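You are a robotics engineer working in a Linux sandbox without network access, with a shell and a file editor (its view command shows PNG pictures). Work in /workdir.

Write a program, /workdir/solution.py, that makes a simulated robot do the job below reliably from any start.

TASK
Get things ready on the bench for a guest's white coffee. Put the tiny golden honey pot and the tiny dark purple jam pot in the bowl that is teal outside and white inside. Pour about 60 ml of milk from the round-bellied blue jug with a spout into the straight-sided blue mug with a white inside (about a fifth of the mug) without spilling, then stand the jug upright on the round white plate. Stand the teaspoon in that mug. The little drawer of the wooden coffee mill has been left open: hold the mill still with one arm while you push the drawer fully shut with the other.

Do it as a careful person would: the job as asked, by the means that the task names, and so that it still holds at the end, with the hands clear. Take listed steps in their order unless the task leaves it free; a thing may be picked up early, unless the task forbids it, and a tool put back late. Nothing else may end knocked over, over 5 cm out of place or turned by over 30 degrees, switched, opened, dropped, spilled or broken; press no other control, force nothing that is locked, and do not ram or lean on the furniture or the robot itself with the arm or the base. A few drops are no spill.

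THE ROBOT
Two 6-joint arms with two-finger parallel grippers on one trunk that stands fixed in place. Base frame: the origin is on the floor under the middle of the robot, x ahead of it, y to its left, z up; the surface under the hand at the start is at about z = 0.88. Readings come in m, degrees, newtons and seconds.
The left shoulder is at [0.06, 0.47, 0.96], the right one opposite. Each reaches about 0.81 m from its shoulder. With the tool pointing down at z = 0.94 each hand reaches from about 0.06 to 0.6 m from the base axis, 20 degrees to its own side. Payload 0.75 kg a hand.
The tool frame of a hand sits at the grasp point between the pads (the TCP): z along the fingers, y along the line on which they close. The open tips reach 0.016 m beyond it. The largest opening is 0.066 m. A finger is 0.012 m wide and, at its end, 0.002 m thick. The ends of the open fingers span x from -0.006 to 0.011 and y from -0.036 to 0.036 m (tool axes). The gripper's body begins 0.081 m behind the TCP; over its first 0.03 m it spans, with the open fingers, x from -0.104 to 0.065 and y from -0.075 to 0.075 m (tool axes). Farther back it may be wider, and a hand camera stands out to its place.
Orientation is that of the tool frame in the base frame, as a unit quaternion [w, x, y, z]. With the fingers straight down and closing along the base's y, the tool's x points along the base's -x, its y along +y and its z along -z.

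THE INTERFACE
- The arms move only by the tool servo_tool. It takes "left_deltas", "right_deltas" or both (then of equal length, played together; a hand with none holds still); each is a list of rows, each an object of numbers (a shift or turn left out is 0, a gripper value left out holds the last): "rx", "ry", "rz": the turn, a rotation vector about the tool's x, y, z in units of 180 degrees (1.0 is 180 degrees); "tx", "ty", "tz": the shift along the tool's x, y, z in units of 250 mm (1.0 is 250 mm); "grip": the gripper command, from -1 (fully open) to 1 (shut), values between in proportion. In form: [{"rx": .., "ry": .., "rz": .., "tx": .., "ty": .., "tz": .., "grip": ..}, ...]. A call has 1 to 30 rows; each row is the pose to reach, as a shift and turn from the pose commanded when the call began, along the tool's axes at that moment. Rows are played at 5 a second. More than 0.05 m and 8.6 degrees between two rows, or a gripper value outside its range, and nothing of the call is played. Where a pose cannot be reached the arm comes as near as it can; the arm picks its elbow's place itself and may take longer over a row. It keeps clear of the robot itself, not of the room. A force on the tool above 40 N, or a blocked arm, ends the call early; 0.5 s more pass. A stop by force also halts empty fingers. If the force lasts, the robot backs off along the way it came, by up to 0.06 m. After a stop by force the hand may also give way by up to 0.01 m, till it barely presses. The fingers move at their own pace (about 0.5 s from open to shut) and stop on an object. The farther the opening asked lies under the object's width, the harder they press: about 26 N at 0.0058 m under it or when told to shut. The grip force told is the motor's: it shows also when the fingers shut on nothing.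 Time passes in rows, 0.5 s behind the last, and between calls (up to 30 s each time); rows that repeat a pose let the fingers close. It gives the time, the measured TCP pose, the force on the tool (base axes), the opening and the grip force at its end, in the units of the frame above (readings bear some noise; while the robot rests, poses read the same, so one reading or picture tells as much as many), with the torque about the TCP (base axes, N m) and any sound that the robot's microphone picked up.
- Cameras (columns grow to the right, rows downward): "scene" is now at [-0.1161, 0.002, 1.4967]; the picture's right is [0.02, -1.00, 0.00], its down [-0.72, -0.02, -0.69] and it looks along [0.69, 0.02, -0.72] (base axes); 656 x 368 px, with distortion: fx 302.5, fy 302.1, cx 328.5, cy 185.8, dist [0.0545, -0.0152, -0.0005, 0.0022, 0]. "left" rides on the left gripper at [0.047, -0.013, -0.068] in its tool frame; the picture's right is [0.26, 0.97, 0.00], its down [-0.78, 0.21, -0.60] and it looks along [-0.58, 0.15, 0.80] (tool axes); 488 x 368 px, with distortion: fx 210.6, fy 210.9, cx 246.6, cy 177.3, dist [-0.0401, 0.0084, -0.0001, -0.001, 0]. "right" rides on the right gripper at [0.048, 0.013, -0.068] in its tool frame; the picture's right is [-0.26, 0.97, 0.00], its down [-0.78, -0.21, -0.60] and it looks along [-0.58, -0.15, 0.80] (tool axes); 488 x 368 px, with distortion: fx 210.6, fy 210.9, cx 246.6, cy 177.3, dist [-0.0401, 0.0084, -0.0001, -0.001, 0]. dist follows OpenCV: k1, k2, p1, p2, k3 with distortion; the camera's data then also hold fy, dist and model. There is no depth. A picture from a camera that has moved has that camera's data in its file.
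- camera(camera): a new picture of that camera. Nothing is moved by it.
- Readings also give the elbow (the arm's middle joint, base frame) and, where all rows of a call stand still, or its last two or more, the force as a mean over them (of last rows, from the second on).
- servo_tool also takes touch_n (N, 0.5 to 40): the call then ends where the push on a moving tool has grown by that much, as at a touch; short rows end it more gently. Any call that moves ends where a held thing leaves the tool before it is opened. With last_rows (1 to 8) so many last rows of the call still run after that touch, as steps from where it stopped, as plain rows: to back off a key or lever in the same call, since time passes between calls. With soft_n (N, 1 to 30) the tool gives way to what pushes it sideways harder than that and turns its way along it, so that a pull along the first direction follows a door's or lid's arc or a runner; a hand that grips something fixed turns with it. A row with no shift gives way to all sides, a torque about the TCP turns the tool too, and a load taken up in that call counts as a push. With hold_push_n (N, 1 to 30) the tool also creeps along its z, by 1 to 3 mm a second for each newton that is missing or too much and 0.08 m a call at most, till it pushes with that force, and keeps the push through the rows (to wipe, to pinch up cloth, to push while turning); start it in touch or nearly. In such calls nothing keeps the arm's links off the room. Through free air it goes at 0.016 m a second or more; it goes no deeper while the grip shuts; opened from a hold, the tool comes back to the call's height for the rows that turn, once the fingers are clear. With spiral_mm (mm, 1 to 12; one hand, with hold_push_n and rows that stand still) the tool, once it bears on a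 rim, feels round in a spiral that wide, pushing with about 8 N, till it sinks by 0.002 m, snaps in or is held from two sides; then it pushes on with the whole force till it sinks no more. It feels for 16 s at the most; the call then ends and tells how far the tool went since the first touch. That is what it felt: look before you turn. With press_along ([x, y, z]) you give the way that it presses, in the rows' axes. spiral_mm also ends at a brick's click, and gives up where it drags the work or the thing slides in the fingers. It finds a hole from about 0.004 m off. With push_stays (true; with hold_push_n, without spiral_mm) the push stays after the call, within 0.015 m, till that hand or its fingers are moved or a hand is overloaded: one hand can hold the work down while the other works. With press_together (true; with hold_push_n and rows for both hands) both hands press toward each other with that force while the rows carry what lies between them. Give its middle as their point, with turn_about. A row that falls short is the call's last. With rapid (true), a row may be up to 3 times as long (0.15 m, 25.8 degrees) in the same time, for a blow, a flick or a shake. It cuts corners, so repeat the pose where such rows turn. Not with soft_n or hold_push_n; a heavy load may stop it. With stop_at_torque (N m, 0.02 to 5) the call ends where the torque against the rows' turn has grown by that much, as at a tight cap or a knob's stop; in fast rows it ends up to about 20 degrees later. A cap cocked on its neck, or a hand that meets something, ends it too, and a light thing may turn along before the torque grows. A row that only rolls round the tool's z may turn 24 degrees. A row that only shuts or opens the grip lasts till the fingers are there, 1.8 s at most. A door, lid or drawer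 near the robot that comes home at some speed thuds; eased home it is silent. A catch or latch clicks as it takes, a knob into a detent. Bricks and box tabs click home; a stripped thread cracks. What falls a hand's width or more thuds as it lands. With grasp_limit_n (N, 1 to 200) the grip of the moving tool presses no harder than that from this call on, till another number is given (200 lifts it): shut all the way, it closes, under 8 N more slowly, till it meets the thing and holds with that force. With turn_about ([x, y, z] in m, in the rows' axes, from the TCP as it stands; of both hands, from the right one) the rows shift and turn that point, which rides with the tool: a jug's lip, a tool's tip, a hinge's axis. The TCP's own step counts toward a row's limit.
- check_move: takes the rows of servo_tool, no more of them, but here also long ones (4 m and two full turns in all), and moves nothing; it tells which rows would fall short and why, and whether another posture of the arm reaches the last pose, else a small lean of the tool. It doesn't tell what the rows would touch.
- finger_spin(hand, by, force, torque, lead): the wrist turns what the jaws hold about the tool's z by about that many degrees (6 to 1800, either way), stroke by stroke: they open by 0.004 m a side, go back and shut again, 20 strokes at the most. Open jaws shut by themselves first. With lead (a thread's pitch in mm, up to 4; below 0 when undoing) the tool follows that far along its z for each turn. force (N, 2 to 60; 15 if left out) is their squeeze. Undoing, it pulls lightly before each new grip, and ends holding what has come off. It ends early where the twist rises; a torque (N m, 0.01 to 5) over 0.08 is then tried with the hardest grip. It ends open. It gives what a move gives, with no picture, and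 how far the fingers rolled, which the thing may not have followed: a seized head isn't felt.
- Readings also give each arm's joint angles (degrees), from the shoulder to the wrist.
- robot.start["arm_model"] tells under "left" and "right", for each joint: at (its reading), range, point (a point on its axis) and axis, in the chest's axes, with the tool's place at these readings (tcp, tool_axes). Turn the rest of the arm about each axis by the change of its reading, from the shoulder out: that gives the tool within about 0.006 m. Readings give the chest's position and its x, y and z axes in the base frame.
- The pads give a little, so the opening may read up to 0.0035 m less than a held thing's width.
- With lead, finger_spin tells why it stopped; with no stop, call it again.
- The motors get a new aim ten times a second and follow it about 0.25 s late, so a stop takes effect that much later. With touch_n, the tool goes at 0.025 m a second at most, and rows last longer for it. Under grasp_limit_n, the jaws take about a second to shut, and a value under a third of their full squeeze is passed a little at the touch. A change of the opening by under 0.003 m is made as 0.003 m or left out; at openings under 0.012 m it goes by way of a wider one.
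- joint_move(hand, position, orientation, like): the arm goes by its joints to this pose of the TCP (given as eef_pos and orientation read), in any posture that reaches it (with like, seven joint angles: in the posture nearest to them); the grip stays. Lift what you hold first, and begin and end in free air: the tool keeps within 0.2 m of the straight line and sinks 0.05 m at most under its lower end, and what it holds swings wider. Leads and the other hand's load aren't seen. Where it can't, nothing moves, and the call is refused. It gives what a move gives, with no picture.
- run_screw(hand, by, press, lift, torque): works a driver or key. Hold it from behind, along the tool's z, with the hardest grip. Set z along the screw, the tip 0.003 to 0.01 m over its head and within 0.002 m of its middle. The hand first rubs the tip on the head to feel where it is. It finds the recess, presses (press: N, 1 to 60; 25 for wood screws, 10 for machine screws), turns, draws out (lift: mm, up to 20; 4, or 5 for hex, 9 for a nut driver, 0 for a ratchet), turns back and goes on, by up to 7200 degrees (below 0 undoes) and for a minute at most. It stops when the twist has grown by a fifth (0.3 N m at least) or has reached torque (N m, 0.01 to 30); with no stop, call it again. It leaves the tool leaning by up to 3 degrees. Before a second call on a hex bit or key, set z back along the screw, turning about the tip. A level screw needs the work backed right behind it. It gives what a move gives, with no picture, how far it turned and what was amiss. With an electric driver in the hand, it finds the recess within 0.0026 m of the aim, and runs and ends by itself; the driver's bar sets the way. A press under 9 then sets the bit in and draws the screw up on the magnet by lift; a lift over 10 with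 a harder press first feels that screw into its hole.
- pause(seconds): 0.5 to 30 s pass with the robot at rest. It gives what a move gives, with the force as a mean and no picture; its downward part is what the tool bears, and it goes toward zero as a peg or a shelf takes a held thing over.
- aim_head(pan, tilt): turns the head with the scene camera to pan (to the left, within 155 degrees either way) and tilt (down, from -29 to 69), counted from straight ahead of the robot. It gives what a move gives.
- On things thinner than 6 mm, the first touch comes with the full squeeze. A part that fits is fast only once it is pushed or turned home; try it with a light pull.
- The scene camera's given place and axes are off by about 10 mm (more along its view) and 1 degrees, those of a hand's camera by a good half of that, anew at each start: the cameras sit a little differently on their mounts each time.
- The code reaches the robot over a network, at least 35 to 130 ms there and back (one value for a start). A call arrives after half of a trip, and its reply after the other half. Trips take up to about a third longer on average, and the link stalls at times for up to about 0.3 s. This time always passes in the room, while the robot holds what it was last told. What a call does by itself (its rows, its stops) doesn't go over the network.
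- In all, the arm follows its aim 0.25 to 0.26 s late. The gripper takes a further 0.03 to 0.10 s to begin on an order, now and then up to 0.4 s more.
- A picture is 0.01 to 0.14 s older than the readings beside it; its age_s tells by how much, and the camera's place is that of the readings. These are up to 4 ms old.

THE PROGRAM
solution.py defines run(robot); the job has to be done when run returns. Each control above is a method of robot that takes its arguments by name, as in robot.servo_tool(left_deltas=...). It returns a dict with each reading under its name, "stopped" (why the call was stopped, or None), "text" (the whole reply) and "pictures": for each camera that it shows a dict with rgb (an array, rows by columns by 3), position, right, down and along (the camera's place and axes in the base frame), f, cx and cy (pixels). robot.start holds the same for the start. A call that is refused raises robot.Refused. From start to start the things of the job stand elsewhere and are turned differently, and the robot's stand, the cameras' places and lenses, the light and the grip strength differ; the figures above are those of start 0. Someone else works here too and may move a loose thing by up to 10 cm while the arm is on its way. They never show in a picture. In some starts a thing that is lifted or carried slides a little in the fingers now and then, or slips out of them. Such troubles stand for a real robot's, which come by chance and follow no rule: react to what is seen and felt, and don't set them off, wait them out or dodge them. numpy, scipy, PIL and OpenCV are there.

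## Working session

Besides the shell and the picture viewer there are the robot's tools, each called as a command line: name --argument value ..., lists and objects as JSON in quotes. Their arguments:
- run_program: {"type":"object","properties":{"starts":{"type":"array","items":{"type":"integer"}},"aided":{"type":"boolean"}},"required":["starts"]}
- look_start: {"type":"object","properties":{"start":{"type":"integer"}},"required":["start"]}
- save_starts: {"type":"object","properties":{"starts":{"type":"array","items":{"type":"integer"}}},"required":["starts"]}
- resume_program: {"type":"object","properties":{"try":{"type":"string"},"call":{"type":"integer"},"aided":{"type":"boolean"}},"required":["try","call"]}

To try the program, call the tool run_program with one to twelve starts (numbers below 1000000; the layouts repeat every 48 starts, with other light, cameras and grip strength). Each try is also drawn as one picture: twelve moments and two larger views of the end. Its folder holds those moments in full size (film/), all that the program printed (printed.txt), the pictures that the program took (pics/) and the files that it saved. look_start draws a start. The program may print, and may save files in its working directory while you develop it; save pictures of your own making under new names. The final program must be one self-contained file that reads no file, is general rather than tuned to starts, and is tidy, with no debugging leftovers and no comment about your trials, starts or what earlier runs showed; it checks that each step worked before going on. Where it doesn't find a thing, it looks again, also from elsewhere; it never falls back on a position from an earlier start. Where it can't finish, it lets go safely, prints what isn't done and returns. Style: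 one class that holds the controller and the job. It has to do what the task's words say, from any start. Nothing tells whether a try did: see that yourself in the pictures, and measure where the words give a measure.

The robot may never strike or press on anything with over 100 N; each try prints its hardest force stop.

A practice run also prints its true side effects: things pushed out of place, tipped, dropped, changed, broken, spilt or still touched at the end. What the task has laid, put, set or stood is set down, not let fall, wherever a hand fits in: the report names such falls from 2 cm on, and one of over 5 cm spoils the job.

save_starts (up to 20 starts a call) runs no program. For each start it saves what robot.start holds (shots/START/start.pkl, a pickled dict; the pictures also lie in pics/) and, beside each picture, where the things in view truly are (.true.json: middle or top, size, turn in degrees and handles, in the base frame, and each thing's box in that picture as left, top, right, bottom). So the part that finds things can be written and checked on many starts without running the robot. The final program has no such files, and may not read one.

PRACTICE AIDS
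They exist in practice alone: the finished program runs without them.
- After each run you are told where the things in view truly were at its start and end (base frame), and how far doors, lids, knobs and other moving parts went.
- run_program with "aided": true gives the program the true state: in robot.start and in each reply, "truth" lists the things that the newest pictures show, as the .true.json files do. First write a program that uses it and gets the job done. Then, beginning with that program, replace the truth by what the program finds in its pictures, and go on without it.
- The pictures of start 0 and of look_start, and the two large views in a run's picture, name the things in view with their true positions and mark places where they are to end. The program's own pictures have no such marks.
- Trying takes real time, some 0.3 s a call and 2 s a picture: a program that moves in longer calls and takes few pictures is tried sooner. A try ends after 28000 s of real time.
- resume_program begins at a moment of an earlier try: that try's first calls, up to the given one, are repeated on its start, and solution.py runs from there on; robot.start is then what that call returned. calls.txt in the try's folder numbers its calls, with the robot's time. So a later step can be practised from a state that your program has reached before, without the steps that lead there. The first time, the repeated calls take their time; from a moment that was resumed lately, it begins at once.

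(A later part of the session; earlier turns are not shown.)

```bash
cd /workdir/dev; cat src/c_vision.py
```

```text
    # ------------------------------------------------------------------ pictures

    def colour_maps(self, camera, rgb):
        """How much each pixel is of each colour, judged against the colour of the bench."""
        logs = np.log(cv2.GaussianBlur(rgb.astype(np.float32), (0, 0), 0.7) + 4)
        tone = np.dstack([logs[..., 0] - logs[..., 1], logs[..., 2] - logs[..., 1], logs[..., 1]])
        bench = self.bench_colour.get(camera, np.array([0.33, -0.54, 4.7]))
        some = tone[::4, ::4].reshape(-1, 3)
        for window in (1,) if camera in self.bench_colour else (2, 1.5, 1):
            alike = (np.abs(some - bench) < (0.07 * window, 0.13 * window, 0.7)).all(1)
            if alike.mean() > 0.05:
                bench = np.median(some[alike], 0)
        self.bench_colour.setdefault(camera, bench)
        red, blue, light = cv2.split(tone - bench.astype(np.float32))
        maps = {"blue": ramp(blue - np.clip(-1.6 * red, 0, 0.55), 0.08, 0.22) * ramp(red, 0.2, 0.08),
                "teal": ramp(red, -0.33, -0.45) * ramp(blue, 0.75, 0.6) * ramp(blue, 0, 0.15),
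                "gold": ramp(blue + 0.7 * np.maximum(red, 0), -0.12, -0.32) * ramp(red, -0.3, -0.15)}
        maps["white"] = (ramp(blue, 0.16, 0.3) * ramp(red, -0.05, -0.15) * ramp(light, -1.0, -0.6)
                         * (1 - maps["blue"]) * (1 - maps["teal"]))
        maps["wood"] = ramp(red, 0.1, 0.2) * (1 - maps["gold"])
        maps["purple"] = maps["wood"] * ramp(blue, -0.25, 0) * ramp(light, -0.6, -0.9)
        maps["dark"] = ramp(light, -0.6, -1.1) * ramp(red, 0.3, 0.15) * ramp(blue, 0.85, 0.7)
        maps["bench"] = ramp(np.abs(red + 0.5 * blue), 0.14, 0.07) * ramp(np.abs(blue - 0.05), 0.33, 0.2)
        small = cv2.medianBlur(np.ascontiguousarray(rgb[::2, ::2]), 11 if camera == "scene" else 41)
        odd = logs - np.log(cv2.resize(small, rgb.shape[1::-1]).astype(np.float32) + 4)
        odd = np.hypot(2.5 * np.maximum(odd[..., 2] - odd[..., 0], 0), np.maximum(np.abs(odd[..., 1]) - 0.2, 0))
        maps["steel"] = np.maximum(ramp(odd, 0.2, 0.55), 1 - maps["bench"])
        return maps

    def view(self, camera, picture=None):
        """Take a picture and prepare it for fitting."""
        if picture is None:
            picture = self.robot.camera(camera=camera)["pictures"][camera]
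        given = np.eye(4)
        given[:3] = np.array([picture[key] for key in ("right", "down", "along", "position")]).T
        given[:3, :3] = Rotation.from_matrix(given[:3, :3]).as_matrix()
        if camera in HANDS:
            q = self.joints(camera)
            given = np.linalg.inv(self.read_tool(camera, q)) @ given
            travel = min(1.0, np.abs(q - self.last_view.get(camera, q)).max() / (20 * DEG) + 0.2)
            self.loosen(camera + " base", 0.7 * travel, 0.1 * travel)
            self.last_view[camera] = q
        rgb = picture["rgb"]
        view = Record(camera=camera, given=given, lens=picture, size=rgb.shape[:2],
                      maps=self.colour_maps(camera, rgb),
                      shade=np.sqrt(cv2.GaussianBlur(rgb.astype(np.float32), (0, 0), 0.6) + 2) / 4)
        self.aim(view)
        return view

    def camera_pose(self, view):
        pose = view.given @ nudge(self.state[self.slot[view.camera]])
        return self.tool(view.camera) @ pose if view.camera in HANDS else pose

    def aim(self, view):
        """Bring a view's camera pose up to date with the calibration."""
        view.pose = self.camera_pose(view)
        view.back = np.linalg.inv(view.pose)

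    @staticmethod
    def project(view, points):
        x, y, z = moved(view.back, points).T
        x, y = x / np.maximum(z, 0.01), y / np.maximum(z, 0.01)
        lens = view.lens
        k1, k2, p1, p2 = lens.get("dist", np.zeros(4))[:4]
        square = np.minimum(x * x + y * y, 3)
        gain = 1 + k1 * square + k2 * square ** 2 + 2 * (p1 * y + p2 * x)
        return np.c_[lens["cx"] + lens["f"] * (x * gain + p2 * square),
                     lens["cy"] + lens.get("fy", lens["f"]) * (y * gain + p1 * square)]

    @staticmethod
    def sample(image, pixels):
        pixels = pixels.astype(np.float32)
        return cv2.remap(image, pixels[..., 0], pixels[..., 1], cv2.INTER_LINEAR)

    def hulls(self, view, name, pose, pieces=None):
        """The picture outlines of a thing's convex pieces."""
        result = []
        for colour, points in self.things[name].pieces if pieces is None else pieces:
            points = moved(pose, points)
            if colour != "any" and moved(view.back, points)[:, 2].min() < 0.012:
                colour = "any"
            pixels = self.project(view, points)
            corners = cv2.convexHull(pixels.astype(np.float32), returnPoints=False)[:, 0]
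            pixels = pixels[corners]
            if (pixels.max(0) > 0).all() and (pixels.min(0) < view.size[::-1]).all():
                if moved(view.back, points)[:, 2].max() > 0.02:
                    result.append(Record(name=name, colour=colour, points=points[corners], pixels=pixels))
        return result

    def finger_hulls(self, view, side):
        """The outlines of a finger in its own hand's camera: the tip, and the rest as a screen."""
        tip = [[-2.3, 0, 16], [7.5, 0, 16], [7.5, 1, 16], [-2.3, 1, 16]]
        middle = [[-8.3, 0, -15], [10, 0, -15], [14.4, 12.7, -15], [-8, 12.7, -15]]
        root = [[-18, -1, -55], [16, -1, -55], [27, 32, -55], [-18, 32, -55]]
        pieces = [(colour, (np.array(points) * MM + (0, self.width(view.camera) / 2, 0)) * (1, side, 1))
                  for colour, points in (("dark", tip + middle), ("any", middle + root))]
        return self.hulls(view, "fingers", self.tool(view.camera), pieces)

    @staticmethod
    def paint(hulls, size, origin=0.0, scale=1.0):
        labels = np.full(size, -1, np.int16)
        for i, hull in enumerate(hulls):
            cv2.fillConvexPoly(labels, np.int32((hull.pixels - origin) * scale * 8), i, shift=3)
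        return labels

    def screen(self, view, fingers=True):
        """The pixels that the robot's own parts may hide."""
        hidden = np.zeros(view.size, np.uint8)
        for hand in HANDS:
            if hand != view.camera:
                centres, radii = self.arm_balls(hand, self.joints(hand), self.width(hand))
                depths = moved(view.back, centres)[:, 2]
                for pixel, depth, radius in zip(self.project(view, centres), depths, radii):
                    if depth > 0.04:
                        cv2.circle(hidden, tuple(map(int, pixel)), int(view.lens["f"] * (1.15 * radius + 0.003) / depth), 1, -1)
            elif fingers:
                own = self.paint(self.finger_hulls(view, 1) + self.finger_hulls(view, -1), view.size)
                hidden |= cv2.dilate(np.uint8(own >= 0), np.ones((9, 9)))
        return hidden > 0

    def range_to(self, view, name, pose):
        """A thing's distance from the camera, for the order of drawing; flat things go first."""
        if name == "drawer":
            pose = pose @ shift(y=-0.05)
        far = np.linalg.norm(pose[:2, 3] - view.pose[:2, 3])
        under = {"plate": 1.0, "bowl": 0.06, "spoon": 0.05}.get(name, 0.0)
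        return -1.0 if self.things[name].holder in HANDS else far + under

    def scenery(self, view, names):
        """The outlines of these things from far to near, each with its range."""
        hulls = []
        for name in names:
            pose = self.pose(name)
            for hull in self.hulls(view, name, pose):
                hull.range = self.range_to(view, name, pose)
                hulls.append(hull)
        return sorted(hulls, key=lambda hull: -hull.range)

    def ranges(self, view, names):
        """For each pixel, the range of the nearest of these things."""
        hulls = self.scenery(view, names)
        return np.array([hull.range for hull in hulls] + [9.0], np.float32)[self.paint(hulls, view.size)]

    def match(self, view, hulls, reach, hidden):
        """Slide outlines over the picture: the best shift, its score and the share in sight."""
        if not any(hull.colour != "any" for hull in hulls):
            return np.zeros(2), 0.0, 0.0
        pixels = np.concatenate([hull.pixels for hull in hulls if hull.colour != "any"])
        low, high = np.maximum(pixels.min(0), -150), np.minimum(pixels.max(0), np.add(view.size[::-1], 150))
        area = sum(cv2.contourArea(hull.pixels.astype(np.float32)) for hull in hulls) if hulls[0].name == "spoon" else np.prod(high - low)
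        scale = min(1.0, 30 / np.sqrt(area + 1))
        origin, size, pad = low - 5 / scale, np.int32((high - low) * scale + 11), int(reach * scale) + 1
        colours = np.array([hull.colour for hull in hulls] + ["none"])[self.paint(hulls, size[::-1], origin, scale)]
        window = np.c_[np.eye(2) * scale, pad - origin * scale]

        def cut(image):
            return cv2.warpAffine(image, window, tuple(size + 2 * pad))

        def total(image, mask):
            return cv2.matchTemplate(image, np.float32(mask), cv2.TM_CCORR)

        clear = cut(np.uint8(~hidden)).astype(np.float32)
        score, weights = 0.0, 1e-6
        for colour in sorted(set(np.unique(colours)) - {"any", "none"}):
            inside = colours == colour
            around = (cv2.dilate(np.uint8(inside), np.ones((7, 7))) > 0) & ~inside & (colours != "any")
            amount = cut(view.maps[colour]) * clear
            weight = inside.sum() ** 0.25
            score += weight * (total(amount, inside) / (total(clear, inside) + 0.05 * inside.sum())
                               - (total(amount, around) + 0.03 * around.sum()) / (total(clear, around) + 0.06 * around.sum() + 1e-3))
            weights += weight
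        if np.ndim(score) == 0:
            return np.zeros(2), 0.0, 0.0
        best = np.unravel_index(np.argmax(score), score.shape)
        body = (colours != "none") & (colours != "any")
        return (np.array(best[::-1]) - pad) / scale, 1.1 * score[best] / weights, total(clear, body)[best] / body.sum()

    def outline(self, view, hulls, hidden):
        """Points along the visible colour borders: hull, place in the room, pixel and normal."""
        labels = self.paint(hulls, view.size)
        colours = np.unique([hull.colour for hull in hulls] + ["none"], return_inverse=True)[1]
        rows = [np.zeros((0, 8))]
        for i, hull in enumerate(hulls):
            if hull.colour == "any":
                continue
            sides = np.roll(hull.pixels, -1, 0) - hull.pixels
            lengths = np.hypot(*sides.T) + 1e-9
            marks = np.r_[0, np.cumsum(lengths)]
            along = np.arange(1.5, marks[-1], 3.0)
            side = np.searchsorted(marks, along) - 1
            share = ((along - marks[side]) / lengths[side])[:, None]
            pixels = hull.pixels[side] + sides[side] * share
            normals = sides[side][:, ::-1] * (1, -1) / lengths[side, None]
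            points = hull.points[side] * (1 - share) + np.roll(hull.points, -1, 0)[side] * share
            found = np.c_[np.full(len(side), i), points, pixels, normals]
            found = found[((pixels > 4) & (pixels < np.add(view.size[::-1], -5))).all(1)]
            inner, outer = (tuple(np.int32(found[:, 4:6] + found[:, 6:] * step + 0.5).T[::-1]) for step in (-1, 1.6))
            rows.append(found[(colours[labels[inner]] == colours[i]) & (colours[labels[outer]] != colours[i])
                              & (labels[outer] < i) & ~hidden[outer]])
        rows = np.concatenate(rows)
        return rows[:, 0].astype(int), rows[:, 1:4], rows[:, 4:6], rows[:, 6:]

    def edges(self, view, colours, pixels, normals, reach):
        """Along each normal, the nearby edge where the colour ends, and the trust in it."""
        steps = np.arange(-reach - 3, reach + 3.1, 0.5)
        lines = pixels[:, None] + normals[:, None] * steps[:, None]
        shade = sum(self.sample(view.shade, lines + side * normals[:, None, ::-1] * (1, -1)) for side in (-1, 0, 1)) / 3
        slope = np.linalg.norm(shade[:, 8:-4] - shade[:, 4:-8], axis=2)
        amount = np.zeros(lines.shape[:2])
        for colour in np.unique(colours):
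            amount[colours == colour] = self.sample(view.maps[colour], lines[colours == colour])
        sums = np.cumsum(amount, 1)
        drop = (sums[:, 5:-7] - sums[:, :-12] - sums[:, 12:] + sums[:, 7:-5]) / 5
        steps, rows = steps[6:-6], np.arange(len(pixels))
        merit = np.minimum(slope, 1.5) * np.clip(drop + 0.15, 0, 0.7) * np.exp(-0.8 * (steps / reach) ** 2)
        best = np.clip(merit.argmax(1), 1, len(steps) - 2)
        for _ in range(2):
            best = np.clip(best + np.argmax([slope[rows, best + k] for k in (-1, 0, 1)], 0) - 1, 1, len(steps) - 2)
        before, peak, after = (slope[rows, best + k] for k in (-1, 0, 1))
        offset = steps[best] + 0.25 * np.clip((before - after) / np.minimum(before - 2 * peak + after, -1e-6), -1, 1)
        return pixels + normals * offset[:, None], ramp(peak, 0.15, 0.5) * ramp(drop[rows, best], 0.02, 0.35)

    def slopes(self, view, names, points, normals):
        """How far points of things move along their picture normals with each entry of the state."""
        here = self.project(view, points)
        push = np.stack([((self.project(view, points + step * 1e-5) - here) * normals).sum(1) for step in np.eye(3)], 1) / 1e-5
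        push = np.c_[push, np.cross(points, push)]
        result = -push @ self.sensitivity(lambda: self.camera_pose(view), self.blocks_of(view.camera))
        for name in np.unique(names):
            if name == "fingers":
                own = self.sensitivity(lambda: self.tool(view.camera), self.blocks_of(view.camera))
            else:
                own = self.sensitivity(lambda: self.pose(name), self.blocks_of(name))
            result[names == name] += push[names == name] @ own
        return result

    def correct(self, view, prior, slopes, misses, weights, tolerance):
        """Robust Kalman step from the prior state; gives the new covariance and what is still missed."""
        misses = misses + slopes @ (self.state - prior)
        step = self.state - prior
        for width in (4, 2, 1.3, 1, 1):
            trust = weights / (1 + ((misses - slopes @ step) / (tolerance * width)) ** 2)
            gain = np.eye(len(prior)) + self.covariance @ (slopes.T @ (slopes * trust[:, None]))
            step = np.linalg.solve(gain, self.covariance @ (slopes.T @ (trust * misses)))
        self.state = prior + step
        self.aim(view)
        return np.linalg.solve(gain, self.covariance), misses - slopes @ step

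    def spot(self, view, names):
        """Match things near where they are expected: their marks in the picture, and those that are gone."""
        hidden = self.screen(view, fingers="fingers" not in names)
        ranges = self.ranges(view, self.known())
        marks, gone = [], []
        for name in names:
            if name == "fingers":
                groups = [(self.finger_hulls(view, side), hidden) for side in (1, -1)]
            else:
                hulls = self.scenery(view, ["mill", "drawer"] if name == "mill" else [name])
                groups = [(hulls, hidden | (ranges < min(hull.range for hull in hulls) - 1e-4))] if hulls else []
            for hulls, covered in groups:
                if not hulls:
                    continue
                point = np.mean([hull.points.mean(0) for hull in hulls[:1 if name == "fingers" else None]], 0)
                slopes = self.slopes(view, np.array([name] * 2), np.array([point] * 2), np.eye(2))
                reach = np.clip(3 * np.sqrt(np.diag(slopes @ self.covariance @ slopes.T).max()) + 3, 5, 50)
                step, score, share = self.match(view, hulls, reach, covered)
                if share > 0.3 and score > 0.38:
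                    size = np.ptp(np.concatenate([hull.pixels for hull in hulls]), axis=0).min()
                    marks.append(Record(name=name, slopes=slopes, step=step, spread=(1.5 + 0.03 * min(size, 150)) / share))
                elif share > 0.6:
                    gone.append(name)
                self.debug("spot", view, name, step.round(), round(score, 2), round(share, 2), round(reach))
        return marks, gone

    def register(self, view, names=None):
        """Fit the expected things to a view and update the state; notes which were seen or are gone."""
        names = [name for name in self.known() if name != "drawer"] if names is None else names
        prior = self.state.copy()
        marks, view.gone = self.spot(view, names)
        view.seen = {}
        if not marks:
            return view
        spread = np.repeat([mark.spread for mark in marks], 2)
        self.correct(view, prior, np.concatenate([mark.slopes for mark in marks]),
                     np.concatenate([mark.step for mark in marks]), spread ** -2, 2 * spread)
        spotted = [mark.name for mark in marks]
        spotted += ["drawer"] * ("mill" in spotted)
        hidden = self.screen(view, fingers="fingers" not in names)
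        covariance = None
        for reach in (8, 4, 3):
            if "fingers" in names:
                hulls = self.finger_hulls(view, 1) + self.finger_hulls(view, -1)
            else:
                hulls = self.scenery(view, [name for name in self.known() if name not in view.gone])
            for hull in hulls:
                hull.colour = hull.colour if hull.name in spotted else "any"
            index, points, pixels, normals = self.outline(view, hulls, hidden)
            if len(index) < 8:
                break
            owners, colours = (np.array([getattr(hull, key) for hull in hulls])[index] for key in ("name", "colour"))
            found, trust = self.edges(view, colours, pixels, normals, reach)
            noise = np.hypot(0.4, 0.4 * MM * view.lens["f"] / moved(view.back, points)[:, 2])
            _, group, counts = np.unique(owners, return_inverse=True, return_counts=True)
            weights = trust * np.minimum(0.5, 14 / counts[group]) / noise ** 2
            covariance, left = self.correct(view, prior, self.slopes(view, owners, points, normals),
                                            ((found - self.project(view, points)) * normals).sum(1),
                                            weights, noise * (0.5 + reach / 4))
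            fits = (trust > 0.2) & (np.abs(left) < 2 * noise + 0.5)
            view.seen = {str(name): fits[owners == name].mean() for name in np.unique(owners)
                         if fits[owners == name].sum() >= 6}
        if covariance is None:
            self.state = prior
        else:
            self.covariance = (covariance + covariance.T) / 2
        self.debug("register", view)
        return view

    def search(self, view, name, near=None):
        """Look for a thing standing anywhere on the bench, or near a place; tells whether it was found."""
        thing = self.things[name]
        parts = ["mill", "drawer"] if name == "mill" else [name]
        others = [other for other in self.known() if other not in parts]
        colour, height, radius = thing.blob
        xs, ys = np.arange(0.1, 0.76, 0.005), np.arange(-0.7, 0.7, 0.005)
        places = np.c_[grid(xs, ys).T, np.full(len(xs) * len(ys), BENCH + height * MM)]
        hidden, ranges = self.screen(view), self.ranges(view, others)
        pixels = self.project(view, places).reshape(len(xs), len(ys), 2)
        amount = self.sample(view.maps[colour] * ~hidden, pixels)
        blobs = cv2.GaussianBlur(amount, (0, 0), radius / 9) - cv2.GaussianBlur(amount, (0, 0), radius / 4)
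        if name == "spoon":
            blobs *= cv2.GaussianBlur(self.sample(view.maps["bench"], pixels), (0, 0), 7) ** 2
        peaks = ((blobs >= cv2.dilate(blobs, np.ones((7, 7)))) & (blobs > 0.02)).ravel()
        places, strength = places[peaks], blobs.ravel()[peaks]
        free = self.distance(places * (1, 1, 0) + (0, 0, BENCH + 0.012), others, room=False) > 0.008
        if near is not None:
            free &= np.linalg.norm(places[:, :2] - near[:2], axis=1) < 0.22
        drawer = self.own_pose("drawer") if "drawer" in self.known() else shift(y=-0.06)

        def attempt(place, angle, reach):
            pose = shift(place[0], place[1], BENCH) @ turn("z", angle)
            hulls = self.hulls(view, "drawer", pose @ drawer) if name == "mill" else []
            hulls += self.hulls(view, name, pose)
            here = self.project(view, place + np.array([[0, 0, 0], [MM, 0, 0], [0, MM, 0]]))
            per_metre = (here[1:] - here[0]).T / MM
            step, score, share = self.match(view, hulls, reach * np.abs(per_metre).max(),
                                            hidden | (ranges < self.range_to(view, name, pose)))
            return score * min(1.0, 0.3 + share), place + np.r_[np.linalg.solve(per_metre, step), 0], angle

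        best = (0.0, None, 0.0)
        for place in places[free][np.argsort(-strength[free])[:8 if radius < 30 else 4]]:
            angles = np.arange(thing.turns) * 2 * np.pi / thing.turns
            tried = max((attempt(place, angle, 0.008 + 0.4 * radius * MM) for angle in angles[::2]), key=lambda t: t[0])
            angles = tried[2] + np.arange(-4, 5) * np.pi / thing.turns if thing.turns > 1 else angles
            tried = max((attempt(tried[1], angle, 0.008) for angle in angles), key=lambda t: t[0])
            self.debug("candidate", view, name, round(tried[0], 2), tried[1].round(3), round(tried[2] / DEG))
            best = max(best, tried, key=lambda t: t[0])
        score, place, angle = best
        if score < 0.42:
            return False
        self.assume(name, shift(place[0], place[1], BENCH) @ turn("z", angle), (25, 25, 0.2),
                    (0.05, 0.05, 15 if thing.turns > 1 else 0))
        if name == "mill":
            self.assume("drawer", drawer, (0, 8, 0), 0, holder="mill")
        return True
```

```bash
cd /workdir/dev; cat src/d_motion.py build.py dbg.py t_find.py sheet.py m.py
```

```text
    # ------------------------------------------------------------------ clearance

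    def arm_balls(self, hand, q, width):
        """Centres and radii of balls that cover an arm; the fingers' come first."""
        base = self.base(hand)
        elbow, tool = self.links(base, q + self.state[self.slot[hand + " joints"]])
        finger = FINGER_BALLS + (0, width / 2, 0, 0)
        balls = np.r_[finger, finger * (1, -1, 1, 1), HAND_BALLS]
        along = np.arange(6)[:, None] / 6
        upper = base[:3, 3] + (elbow[..., None, :3, 3] - base[:3, 3]) * along[2:]
        centres = np.concatenate([moved(tool, balls[:, :3]), moved(elbow, along * (0, 0, FOREARM)), upper], -2)
        return centres, np.r_[balls[:, 3], np.array([60, 50, 40, 32, 32, 38, 35, 35, 40, 55]) * MM]

    def distance(self, points, names, room=True):
        """Distance from points to the named things and, with room, to the bench and what else is on it."""
        result = np.full(points.shape[:-1], 1.0, np.float32)
        points = points.astype(np.float32)
        if room:
            result = points[..., 2] - np.float32(BENCH)
            if self.clutter is not None:
                cells = np.clip(np.int32((points[..., :2] - self.clutter.origin) / self.clutter.cell + 0.5),
                                0, np.array(self.clutter.gap.shape) - 1)
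                gap = self.clutter.gap[cells[..., 0], cells[..., 1]]
                result = np.minimum(result, np.hypot(gap, np.maximum(result - self.clutter.height, 0)))
        for name in names:
            pose = self.pose(name).astype(np.float32)
            local = (points - pose[:3, 3]) @ pose[:3, :3]
            close = np.abs(local).max(-1) < (0.32 if name == "mill" else 0.19)
            x, y, z = local[close].T
            for cx, cy, hx, hy, rounding, low, high in self.things[name].solids.astype(np.float32):
                side = np.hypot(np.maximum(np.abs(x - cx) - hx, 0), np.maximum(np.abs(y - cy) - hy, 0)) - rounding
                rise = np.maximum(low - z, z - high)
                gap = np.hypot(np.maximum(side, 0), np.maximum(rise, 0)) + np.minimum(np.maximum(side, rise), 0)
                result[close] = np.minimum(result[close], gap)
        return result

import sys,glob,re
# build.py [experiment.py|final] -> solution.py ; always writes dev/sol.py (importable, with debug)
src=''.join(open(f).read() for f in sorted(glob.glob('/workdir/dev/src/*.py')))
dbg=open('/workdir/dev/dbg.py').read()
open('/workdir/dev/sol.py','w').write(src+dbg)
if len(sys.argv)>1:
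    if sys.argv[1]=='final': out=''.join(l for l in src.splitlines(True) if not l.strip().startswith('self.debug('))
    else: out=src+dbg+(open(sys.argv[1]).read() if sys.argv[1]!='debug' else '')
    open('/workdir/solution.py','w').write(out); compile(out,'solution.py','exec')


import time, pickle
np.set_printoptions(suppress=True, linewidth=200)
VERBOSE = {"register", "note"}
SAVE = [True, 0]
def _overlay(self, view):
    im = cv2.resize(np.ascontiguousarray(view.lens["rgb"][:, :, ::-1]), None, fx=2, fy=2, interpolation=cv2.INTER_CUBIC)
    hulls = self.scenery(view, self.known())
    if view.camera in HANDS: hulls += self.finger_hulls(view, 1) + self.finger_hulls(view, -1)
    idx, pts, px, n = self.outline(view, hulls, self.screen(view, False))
    for i, p in zip(idx, px):
        im[int(p[1] * 2 + .5):int(p[1] * 2 + 2), int(p[0] * 2 + .5):int(p[0] * 2 + 2)] = (0, 255, 0) if hulls[i].name in view.seen or hulls[i].name == "fingers" else (0, 0, 255)
    return im
def _debug(self, kind, *a):
    if kind not in VERBOSE: return
    if kind == "register":
        view = a[0]; SAVE[1] += 1
        print(f"  [{SAVE[1]}] t={self.now['time']} cpu={time.process_time():.0f} {view.camera}", " ".join(f"{k}:{v:.2f}" for k, v in view.seen.items()), "GONE" if view.gone else "", *view.gone)
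        if SAVE[0]: cv2.imwrite(f"ov_{SAVE[1]:03d}_{view.camera}.jpg", _overlay(self, view))
    elif kind == "note": print(f" t={self.now['time']}", *a)
    else: print("   ", kind, *[x.camera if isinstance(x, Record) else x for x in a])
CoffeeJob.debug = _debug
import sol,sys,json,time
from sol import *
from sheet import load
from shapes0 import NAMES
sol.SAVE[0]=False; sol.VERBOSE.clear()
def truth(i):
    T={}
    for c in['scene','left','right']:
        for t in json.load(open(f'/workdir/shots/{i}/pics/000_{c}.true.json'))['things']:
            if 'centre' in t: T[t['name']]=t
            elif t['name']=='bowl': T.setdefault('teal breakfast bowl',dict(centre=t['top'],yaw=0))
            elif t['name']=='plate': T.setdefault('plate',dict(centre=t['top'],yaw=0))
    return T
def truepose(n,T):
    t=T[NAMES[n]]; a=t['yaw']*DEG; off={'jug':-.0184,'mug':-.019,'spoon':.0465}.get(n,0)
    return shift(t['centre'][0]+off*np.cos(a),t['centre'][1]+off*np.sin(a),.88)@turn('z',a)
def err(J,n,T):
    if J.things[n].pose is None: return None
    a,b=J.pose(n),truepose(n,T); return np.r_[(a-b)[:2,3]*1e3,((heading_of(a)-heading_of(b))/DEG+180)%360-180 if J.things[n].turns>1 else 0]
if __name__=='__main__':
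  if len(sys.argv)>1: sol.VERBOSE.update(['spot','candidate','register']); sol.SAVE[0]=True
  E=[];t0=time.time()
  for i in [int(a) for a in sys.argv[1:]] or range(60):
    s=load(i); J=CoffeeJob(Record(start=s)); T=truth(i)
    v=J.view('scene',s['pictures']['scene'])
    for n in J.things:
        if n!='drawer': J.search(v,n)
    J.register(v); out=''
    for n in NAMES:
        e=err(J,n,T)
        if e is None: out+=f' {n} MISSING'
        elif np.abs(e[:2]).max()>35 or abs(e[2])>10: out+=f' {n} {e.round()}'
    for h in HANDS:
        v=J.view(h,s['pictures'][h]); J.register(v,['fingers']); f=v.seen.get('fingers',0); J.register(v)
        if f<.7 or v.gone: out+=f' | {h} fingers {f:.2f} gone {v.gone}'
    e=np.array([err(J,n,T) if J.things[n].pose is not None else [np.nan]*3 for n in NAMES]); E.append(e)
    if out or np.nanmax(np.abs(e-np.nanmedian(e,0))[:,:2])>12: print(i,out,'| after',np.abs(e[:,:2]).max(1).round())
  print(list(NAMES),'\n',np.nanmedian(np.abs(E),0).round(1).T,time.time()-t0)
import pickle, numpy as np, cv2, sys
def load(i): return pickle.load(open(f'/workdir/shots/{i}/start.pkl','rb'))
if __name__=='__main__':
    for k in range(4):
        ims=[]
        for i in range(12*k,12*k+12):
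            im=load(i)['pictures']['scene']['rgb'][40:300,:,::-1].copy()
            cv2.putText(im,str(i),(5,20),0,0.7,(0,255,255),2)
            ims.append(im)
        cv2.imwrite(f'dev/sheet{k}.png',np.vstack([np.hstack(ims[r*3:r*3+3]) for r in range(4)]))
import sys,cv2,numpy as np
# usage: m.py out cols scale files...
out,cols,sc=sys.argv[1],int(sys.argv[2]),float(sys.argv[3])
ims=[]
for f in sys.argv[4:]:
    im=cv2.imread(f); im=cv2.resize(im,None,fx=sc,fy=sc,interpolation=cv2.INTER_CUBIC if sc>1 else cv2.INTER_AREA)
    cv2.putText(im,f.split('/')[-1][:-4],(4,14),0,0.5,(0,255,255),1); ims.append(im)
H=max(i.shape[0] for i in ims);W=max(i.shape[1] for i in ims)
ims=[np.pad(i,((0,H-i.shape[0]),(0,W-i.shape[1]),(0,0))) for i in ims]
while len(ims)%cols: ims.append(np.zeros_like(ims[0]))
cv2.imwrite(out,np.vstack([np.hstack(ims[r:r+cols]) for r in range(0,len(ims),cols)]))
```

```bash
cd /workdir; ls . runs runs/* shots/0 shots/0/pics start0/pics; cat dev/kin.py; cat shots/0/pics/000_scene.true.json | head -c 5000
```

```text
.:
dev
pics
runs
shots
solution.py
start0

runs:
004_start0
005_start0
006_start13
006_start37

runs/004_start0:
calls.txt
film
film.png
log.pkl
pics
printed.txt
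solution.py

runs/005_start0:
calls.txt
film
film.png
pics
printed.txt
solution.py

runs/006_start13:
calls.txt
film
film.png
log.pkl
pics
printed.txt
solution.py

runs/006_start37:
calls.txt
film
film.png
log.pkl
pics
printed.txt
solution.py

shots/0:
pics
start.pkl

shots/0/pics:
000_left.json
000_left.png
000_left.true.json
000_right.json
000_right.png
000_right.true.json
000_scene.json
000_scene.png
000_scene.true.json

start0/pics:
000_left.json
000_left.png
000_right.json
000_right.png
000_scene.json
000_scene.png
import numpy as np
from scipy.spatial.transform import Rotation as Rot
def unit(v):
    v=np.asarray(v,float); return v/np.linalg.norm(v)
def q2R(q): return Rot.from_quat([q[1],q[2],q[3],q[0]]).as_matrix()
def R2q(R):
    x,y,z,w=Rot.from_matrix(R).as_quat(); return [float(w),float(x),float(y),float(z)]
def tool(az,tilt,roll=0):
    """tool leaning by tilt from straight down so that it points toward azimuth az"""
    R=np.diag([-1.,1,-1])
    return Rot.from_euler('ZY',[az,-tilt],degrees=True).as_matrix()@R@Rot.from_euler('z',roll,degrees=True).as_matrix()
def Rz(a):
    c,s=np.cos(a),np.sin(a); return np.array([[c,-s,0],[s,c,0],[0,0,1.]])
def Ry(a):
    c,s=np.cos(a),np.sin(a); return np.array([[c,0,s],[0,1,0],[-s,0,c]])
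L1,A1,L2,L3=0.3059,np.radians(11.27),0.3,0.2
SH={'left':np.array([.06,.47,.96]),'right':np.array([.06,-.47,.96])}
SG={'left':np.array([-1,1,1,-1,1,-1.]),'right':np.ones(6)}
LO=np.radians([-175,-104,2,-175,-105,-175]);HI=np.radians([175,70,178,175,126,175])
def qread(r,h): return np.radians(np.delete(r[h+'_joint angles'],2))*SG[h]
def qout(q,h): return np.insert(np.degrees(q*SG[h]),2,0).tolist()
def fk(h,q):
    B=Rz(q[0]); e=SH[h]+B@Ry(q[1]+A1)[:,2]*L1; F=B@Ry(q[1]+q[2]); w=e+F[:,2]*L2
    R=F@Rz(q[3])@Ry(q[4])@Rz(q[5]); return w+R[:,2]*L3,R
def ik(h,p,R,near=None):
    w=np.asarray(p)-R[:,2]*L3-SH[h]; d=np.linalg.norm(w)
    if d>L1+L2-1e-4: return None
    q1=np.arctan2(w[1],w[0]); a=np.arctan2(np.hypot(w[0],w[1]),w[2])
    q2=a-np.arccos((L1*L1+d*d-L2*L2)/(2*L1*d))-A1
    q3=np.arccos((d*d-L1*L1-L2*L2)/(2*L1*L2))+A1
    M=(Rz(q1)@Ry(q2+q3)).T@R
    q5=np.arccos(np.clip(M[2,2],-1,1)); q4=np.arctan2(M[1,2],M[0,2]); q6=np.arctan2(M[2,1],-M[2,0])
    wr=lambda x:(x+np.pi)%(2*np.pi)-np.pi
    S=[np.array([q1,q2,q3,q4,q5,q6]),np.array([q1,q2,q3,wr(q4+np.pi),-q5,wr(q6+np.pi)])]
    S=[s for s in S if (s>LO).all() and (s<HI).all()]
    if not S: return None
    return min(S,key=lambda s:np.abs(s-(near if near is not None else 0)*1.0)[3:].sum() if near is not None else abs(s[3]))
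class Arm:
    def __init__(s,robot,h):
        s.rb,s.h=robot,h; s.r=robot.start; s.p,s.R=s.pose(); s.g=-1.
    def pose(s): return np.array(s.r[s.h+'_eef_pos']),q2R(s.r[s.h+'_orientation'])
    def q(s): return qread(s.r,s.h)
    def jm(s,p,R):
        q=ik(s.h,p,R)
        s.r=s.rb.joint_move(hand=s.h,position=list(map(float,p)),orientation=R2q(R),like=qout(q,s.h)); s.p,s.R=np.array(p,float),R; return s.r
    def rows(s,poses,g=None,**kw):
        if g is not None: s.g=g
        rows=[]
        for p,R in poses:
            t=s.R.T@(p-s.p)/.25; w=Rot.from_matrix(s.R.T@R).as_rotvec()/np.pi
            rows.append(dict(tx=t[0],ty=t[1],tz=t[2],rx=w[0],ry=w[1],rz=w[2],grip=s.g))
        rows=[{k:float(v) for k,v in r.items()} for r in rows]
        s.r=s.rb.servo_tool(**{s.h+'_deltas':rows},**kw); s.p,s.R=poses[-1]; return s.r
    def go(s,p,R=None,v=0.02,w=6,hold=1,**kw):
        R=s.R if R is None else R; p=np.array(p,float); p0,R0=s.p,s.R
        rv=Rot.from_matrix(R0.T@R).as_rotvec()
        n=int(max(1,np.ceil(np.linalg.norm(p-p0)/v),np.ceil(np.degrees(np.linalg.norm(rv))/w)))
        P=[(p0+(p-p0)*i/n,R0@Rot.from_rotvec(rv*i/n).as_matrix()) for i in range(1,n+1)]+[(p,R)]*hold
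        for i in range(0,len(P),30):
            s.rows(P[i:i+30],**kw)
            if s.r['stopped']: print('STOP',s.r['stopped']); break
        return s.r
    def grip(s,g,**kw): return s.rows([(s.p,s.R)],g=g,**kw)
    def rep(s,tag=''):
        p,R=s.pose(); qc=ik(s.h,s.p,s.R,s.q())
        print(tag,s.h[0],'cmd',np.round(s.p,3),'err mm',np.round((p-s.p)*1e3,1),'dq',None if qc is None else np.round(np.degrees(s.q()-qc),1),'F',s.r[s.h+'_ft_force'],'w',s.r[s.h+'_width'],s.r[s.h+'_gripper_force'])
np.set_printoptions(suppress=True,linewidth=200)
{"time_s": 0.0, "things": [{"name": "small honey pot", "centre": [0.404, 0.206, 0.9], "size": [0.041, 0.041, 0.041], "yaw": -120.0, "tilt": 0, "foot_top_z": [0.88, 0.921], "box": [245, 184, 263, 206]}, {"name": "bowl", "top": [0.385, 0.44, 0.887], "size": [0.061, 0.061], "yaw": 82.0}, {"name": "small jam pot", "centre": [0.434, 0.305, 0.9], "size": [0.041, 0.041, 0.041], "yaw": -142.0, "tilt": 0, "foot_top_z": [0.88, 0.921], "box": [209, 175, 229, 196]}, {"name": "milk jug", "centre": [0.275, 0.084, 0.93], "size": [0.115, 0.075, 0.1], "yaw": 44.0, "tilt": 0, "foot_top_z": [0.88, 0.98], "handles": [[0.314, 0.12, 0.944]], "box": [277, 208, 317, 259]}, {"name": "blue mug", "centre": [0.385, -0.109, 0.924], "size": [0.115, 0.076, 0.088], "yaw": -5.0, "tilt": 0, "foot_top_z": [0.88, 0.968], "handles": [[0.435, -0.113, 0.93]], "box": [361, 175, 397, 225]}, {"name": "plate", "top": [0.333, -0.389, 0.885], "size": [0.106, 0.106], "yaw": 92.0}, {"name": "coffee mill", "centre": [0.553, 0.026, 0.978], "size": [0.15, 0.15, 0.196], "yaw": -101.0, "tilt": 0, "foot_top_z": [0.88, 1.076], "box": [294, 95, 355, 184]}, {"name": "coffee mill drawer", "centre": [0.484, 0.04, 0.921], "handles": [[0.408, 0.055, 0.93]], "moves": "slides", "axis": [-0.98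, 0.2, 0.0], "now": 0.06, "shut_open": [0.0, 0.075], "box": [297, 151, 339, 190]}, {"name": "teaspoon", "centre": [0.27, -0.15, 0.887], "size": [0.14, 0.029, 0.014], "yaw": -90.0, "tilt": 0, "foot_top_z": [0.88, 0.894], "handles": [[0.27, -0.131, 0.887]], "box": [367, 240, 429, 252]}, {"name": "mug", "top": [0.366, -0.107, 0.886], "size": [0.05, 0.05], "yaw": -5.0}, {"name": "coffee mill crank", "centre": [0.541, -0.033, 1.101], "handles": [[0.536, -0.057, 1.116]], "moves": "turns", "axis": [0.0, 0.0, -1.0], "pivot": [0.553, 0.026, 1.076], "now": 0.0, "shut_open": [0.0, 360.0], "box": [321, 88, 359, 107]}, {"name": "orange half", "centre": [0.531, 0.238, 0.912], "size": [0.074, 0.074, 0.036], "yaw": 8.0, "tilt": 0, "foot_top_z": [0.894, 0.93], "box": [238, 150, 265, 172]}, {"name": "orange half", "centre": [0.529, 0.321, 0.912], "size": [0.074, 0.074, 0.036], "yaw": -67.0, "tilt": 0, "foot_top_z": [0.894, 0.93], "box": [209, 150, 237, 172]}, {"name": "lettuce leaf", "centre": [0.527, -0.128, 0.894], "size": [0.08, 0.056, 0.019], "yaw": -92.0, "tilt": 0, "foot_top_z": [0.884, 0.903], "box": [365, 159, 393, 173]}, {"name": "teal breakfast bowl", "centre": [0.385, 0.44, 0.911], "size": [0.144, 0.14, 0.063], "yaw": 82.0, "tilt": 0, "foot_top_z": [0.88, 0.943], "box": [120, 167, 186, 218]}, {"name": "lettuce leaf", "centre": [0.528, -0.22, 0.894], "size": [0.08, 0.056, 0.019], "yaw": -89.0, "tilt": 0, "foot_top_z": [0.884, 0.903], "box": [397, 159, 426, 173]}]}
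```

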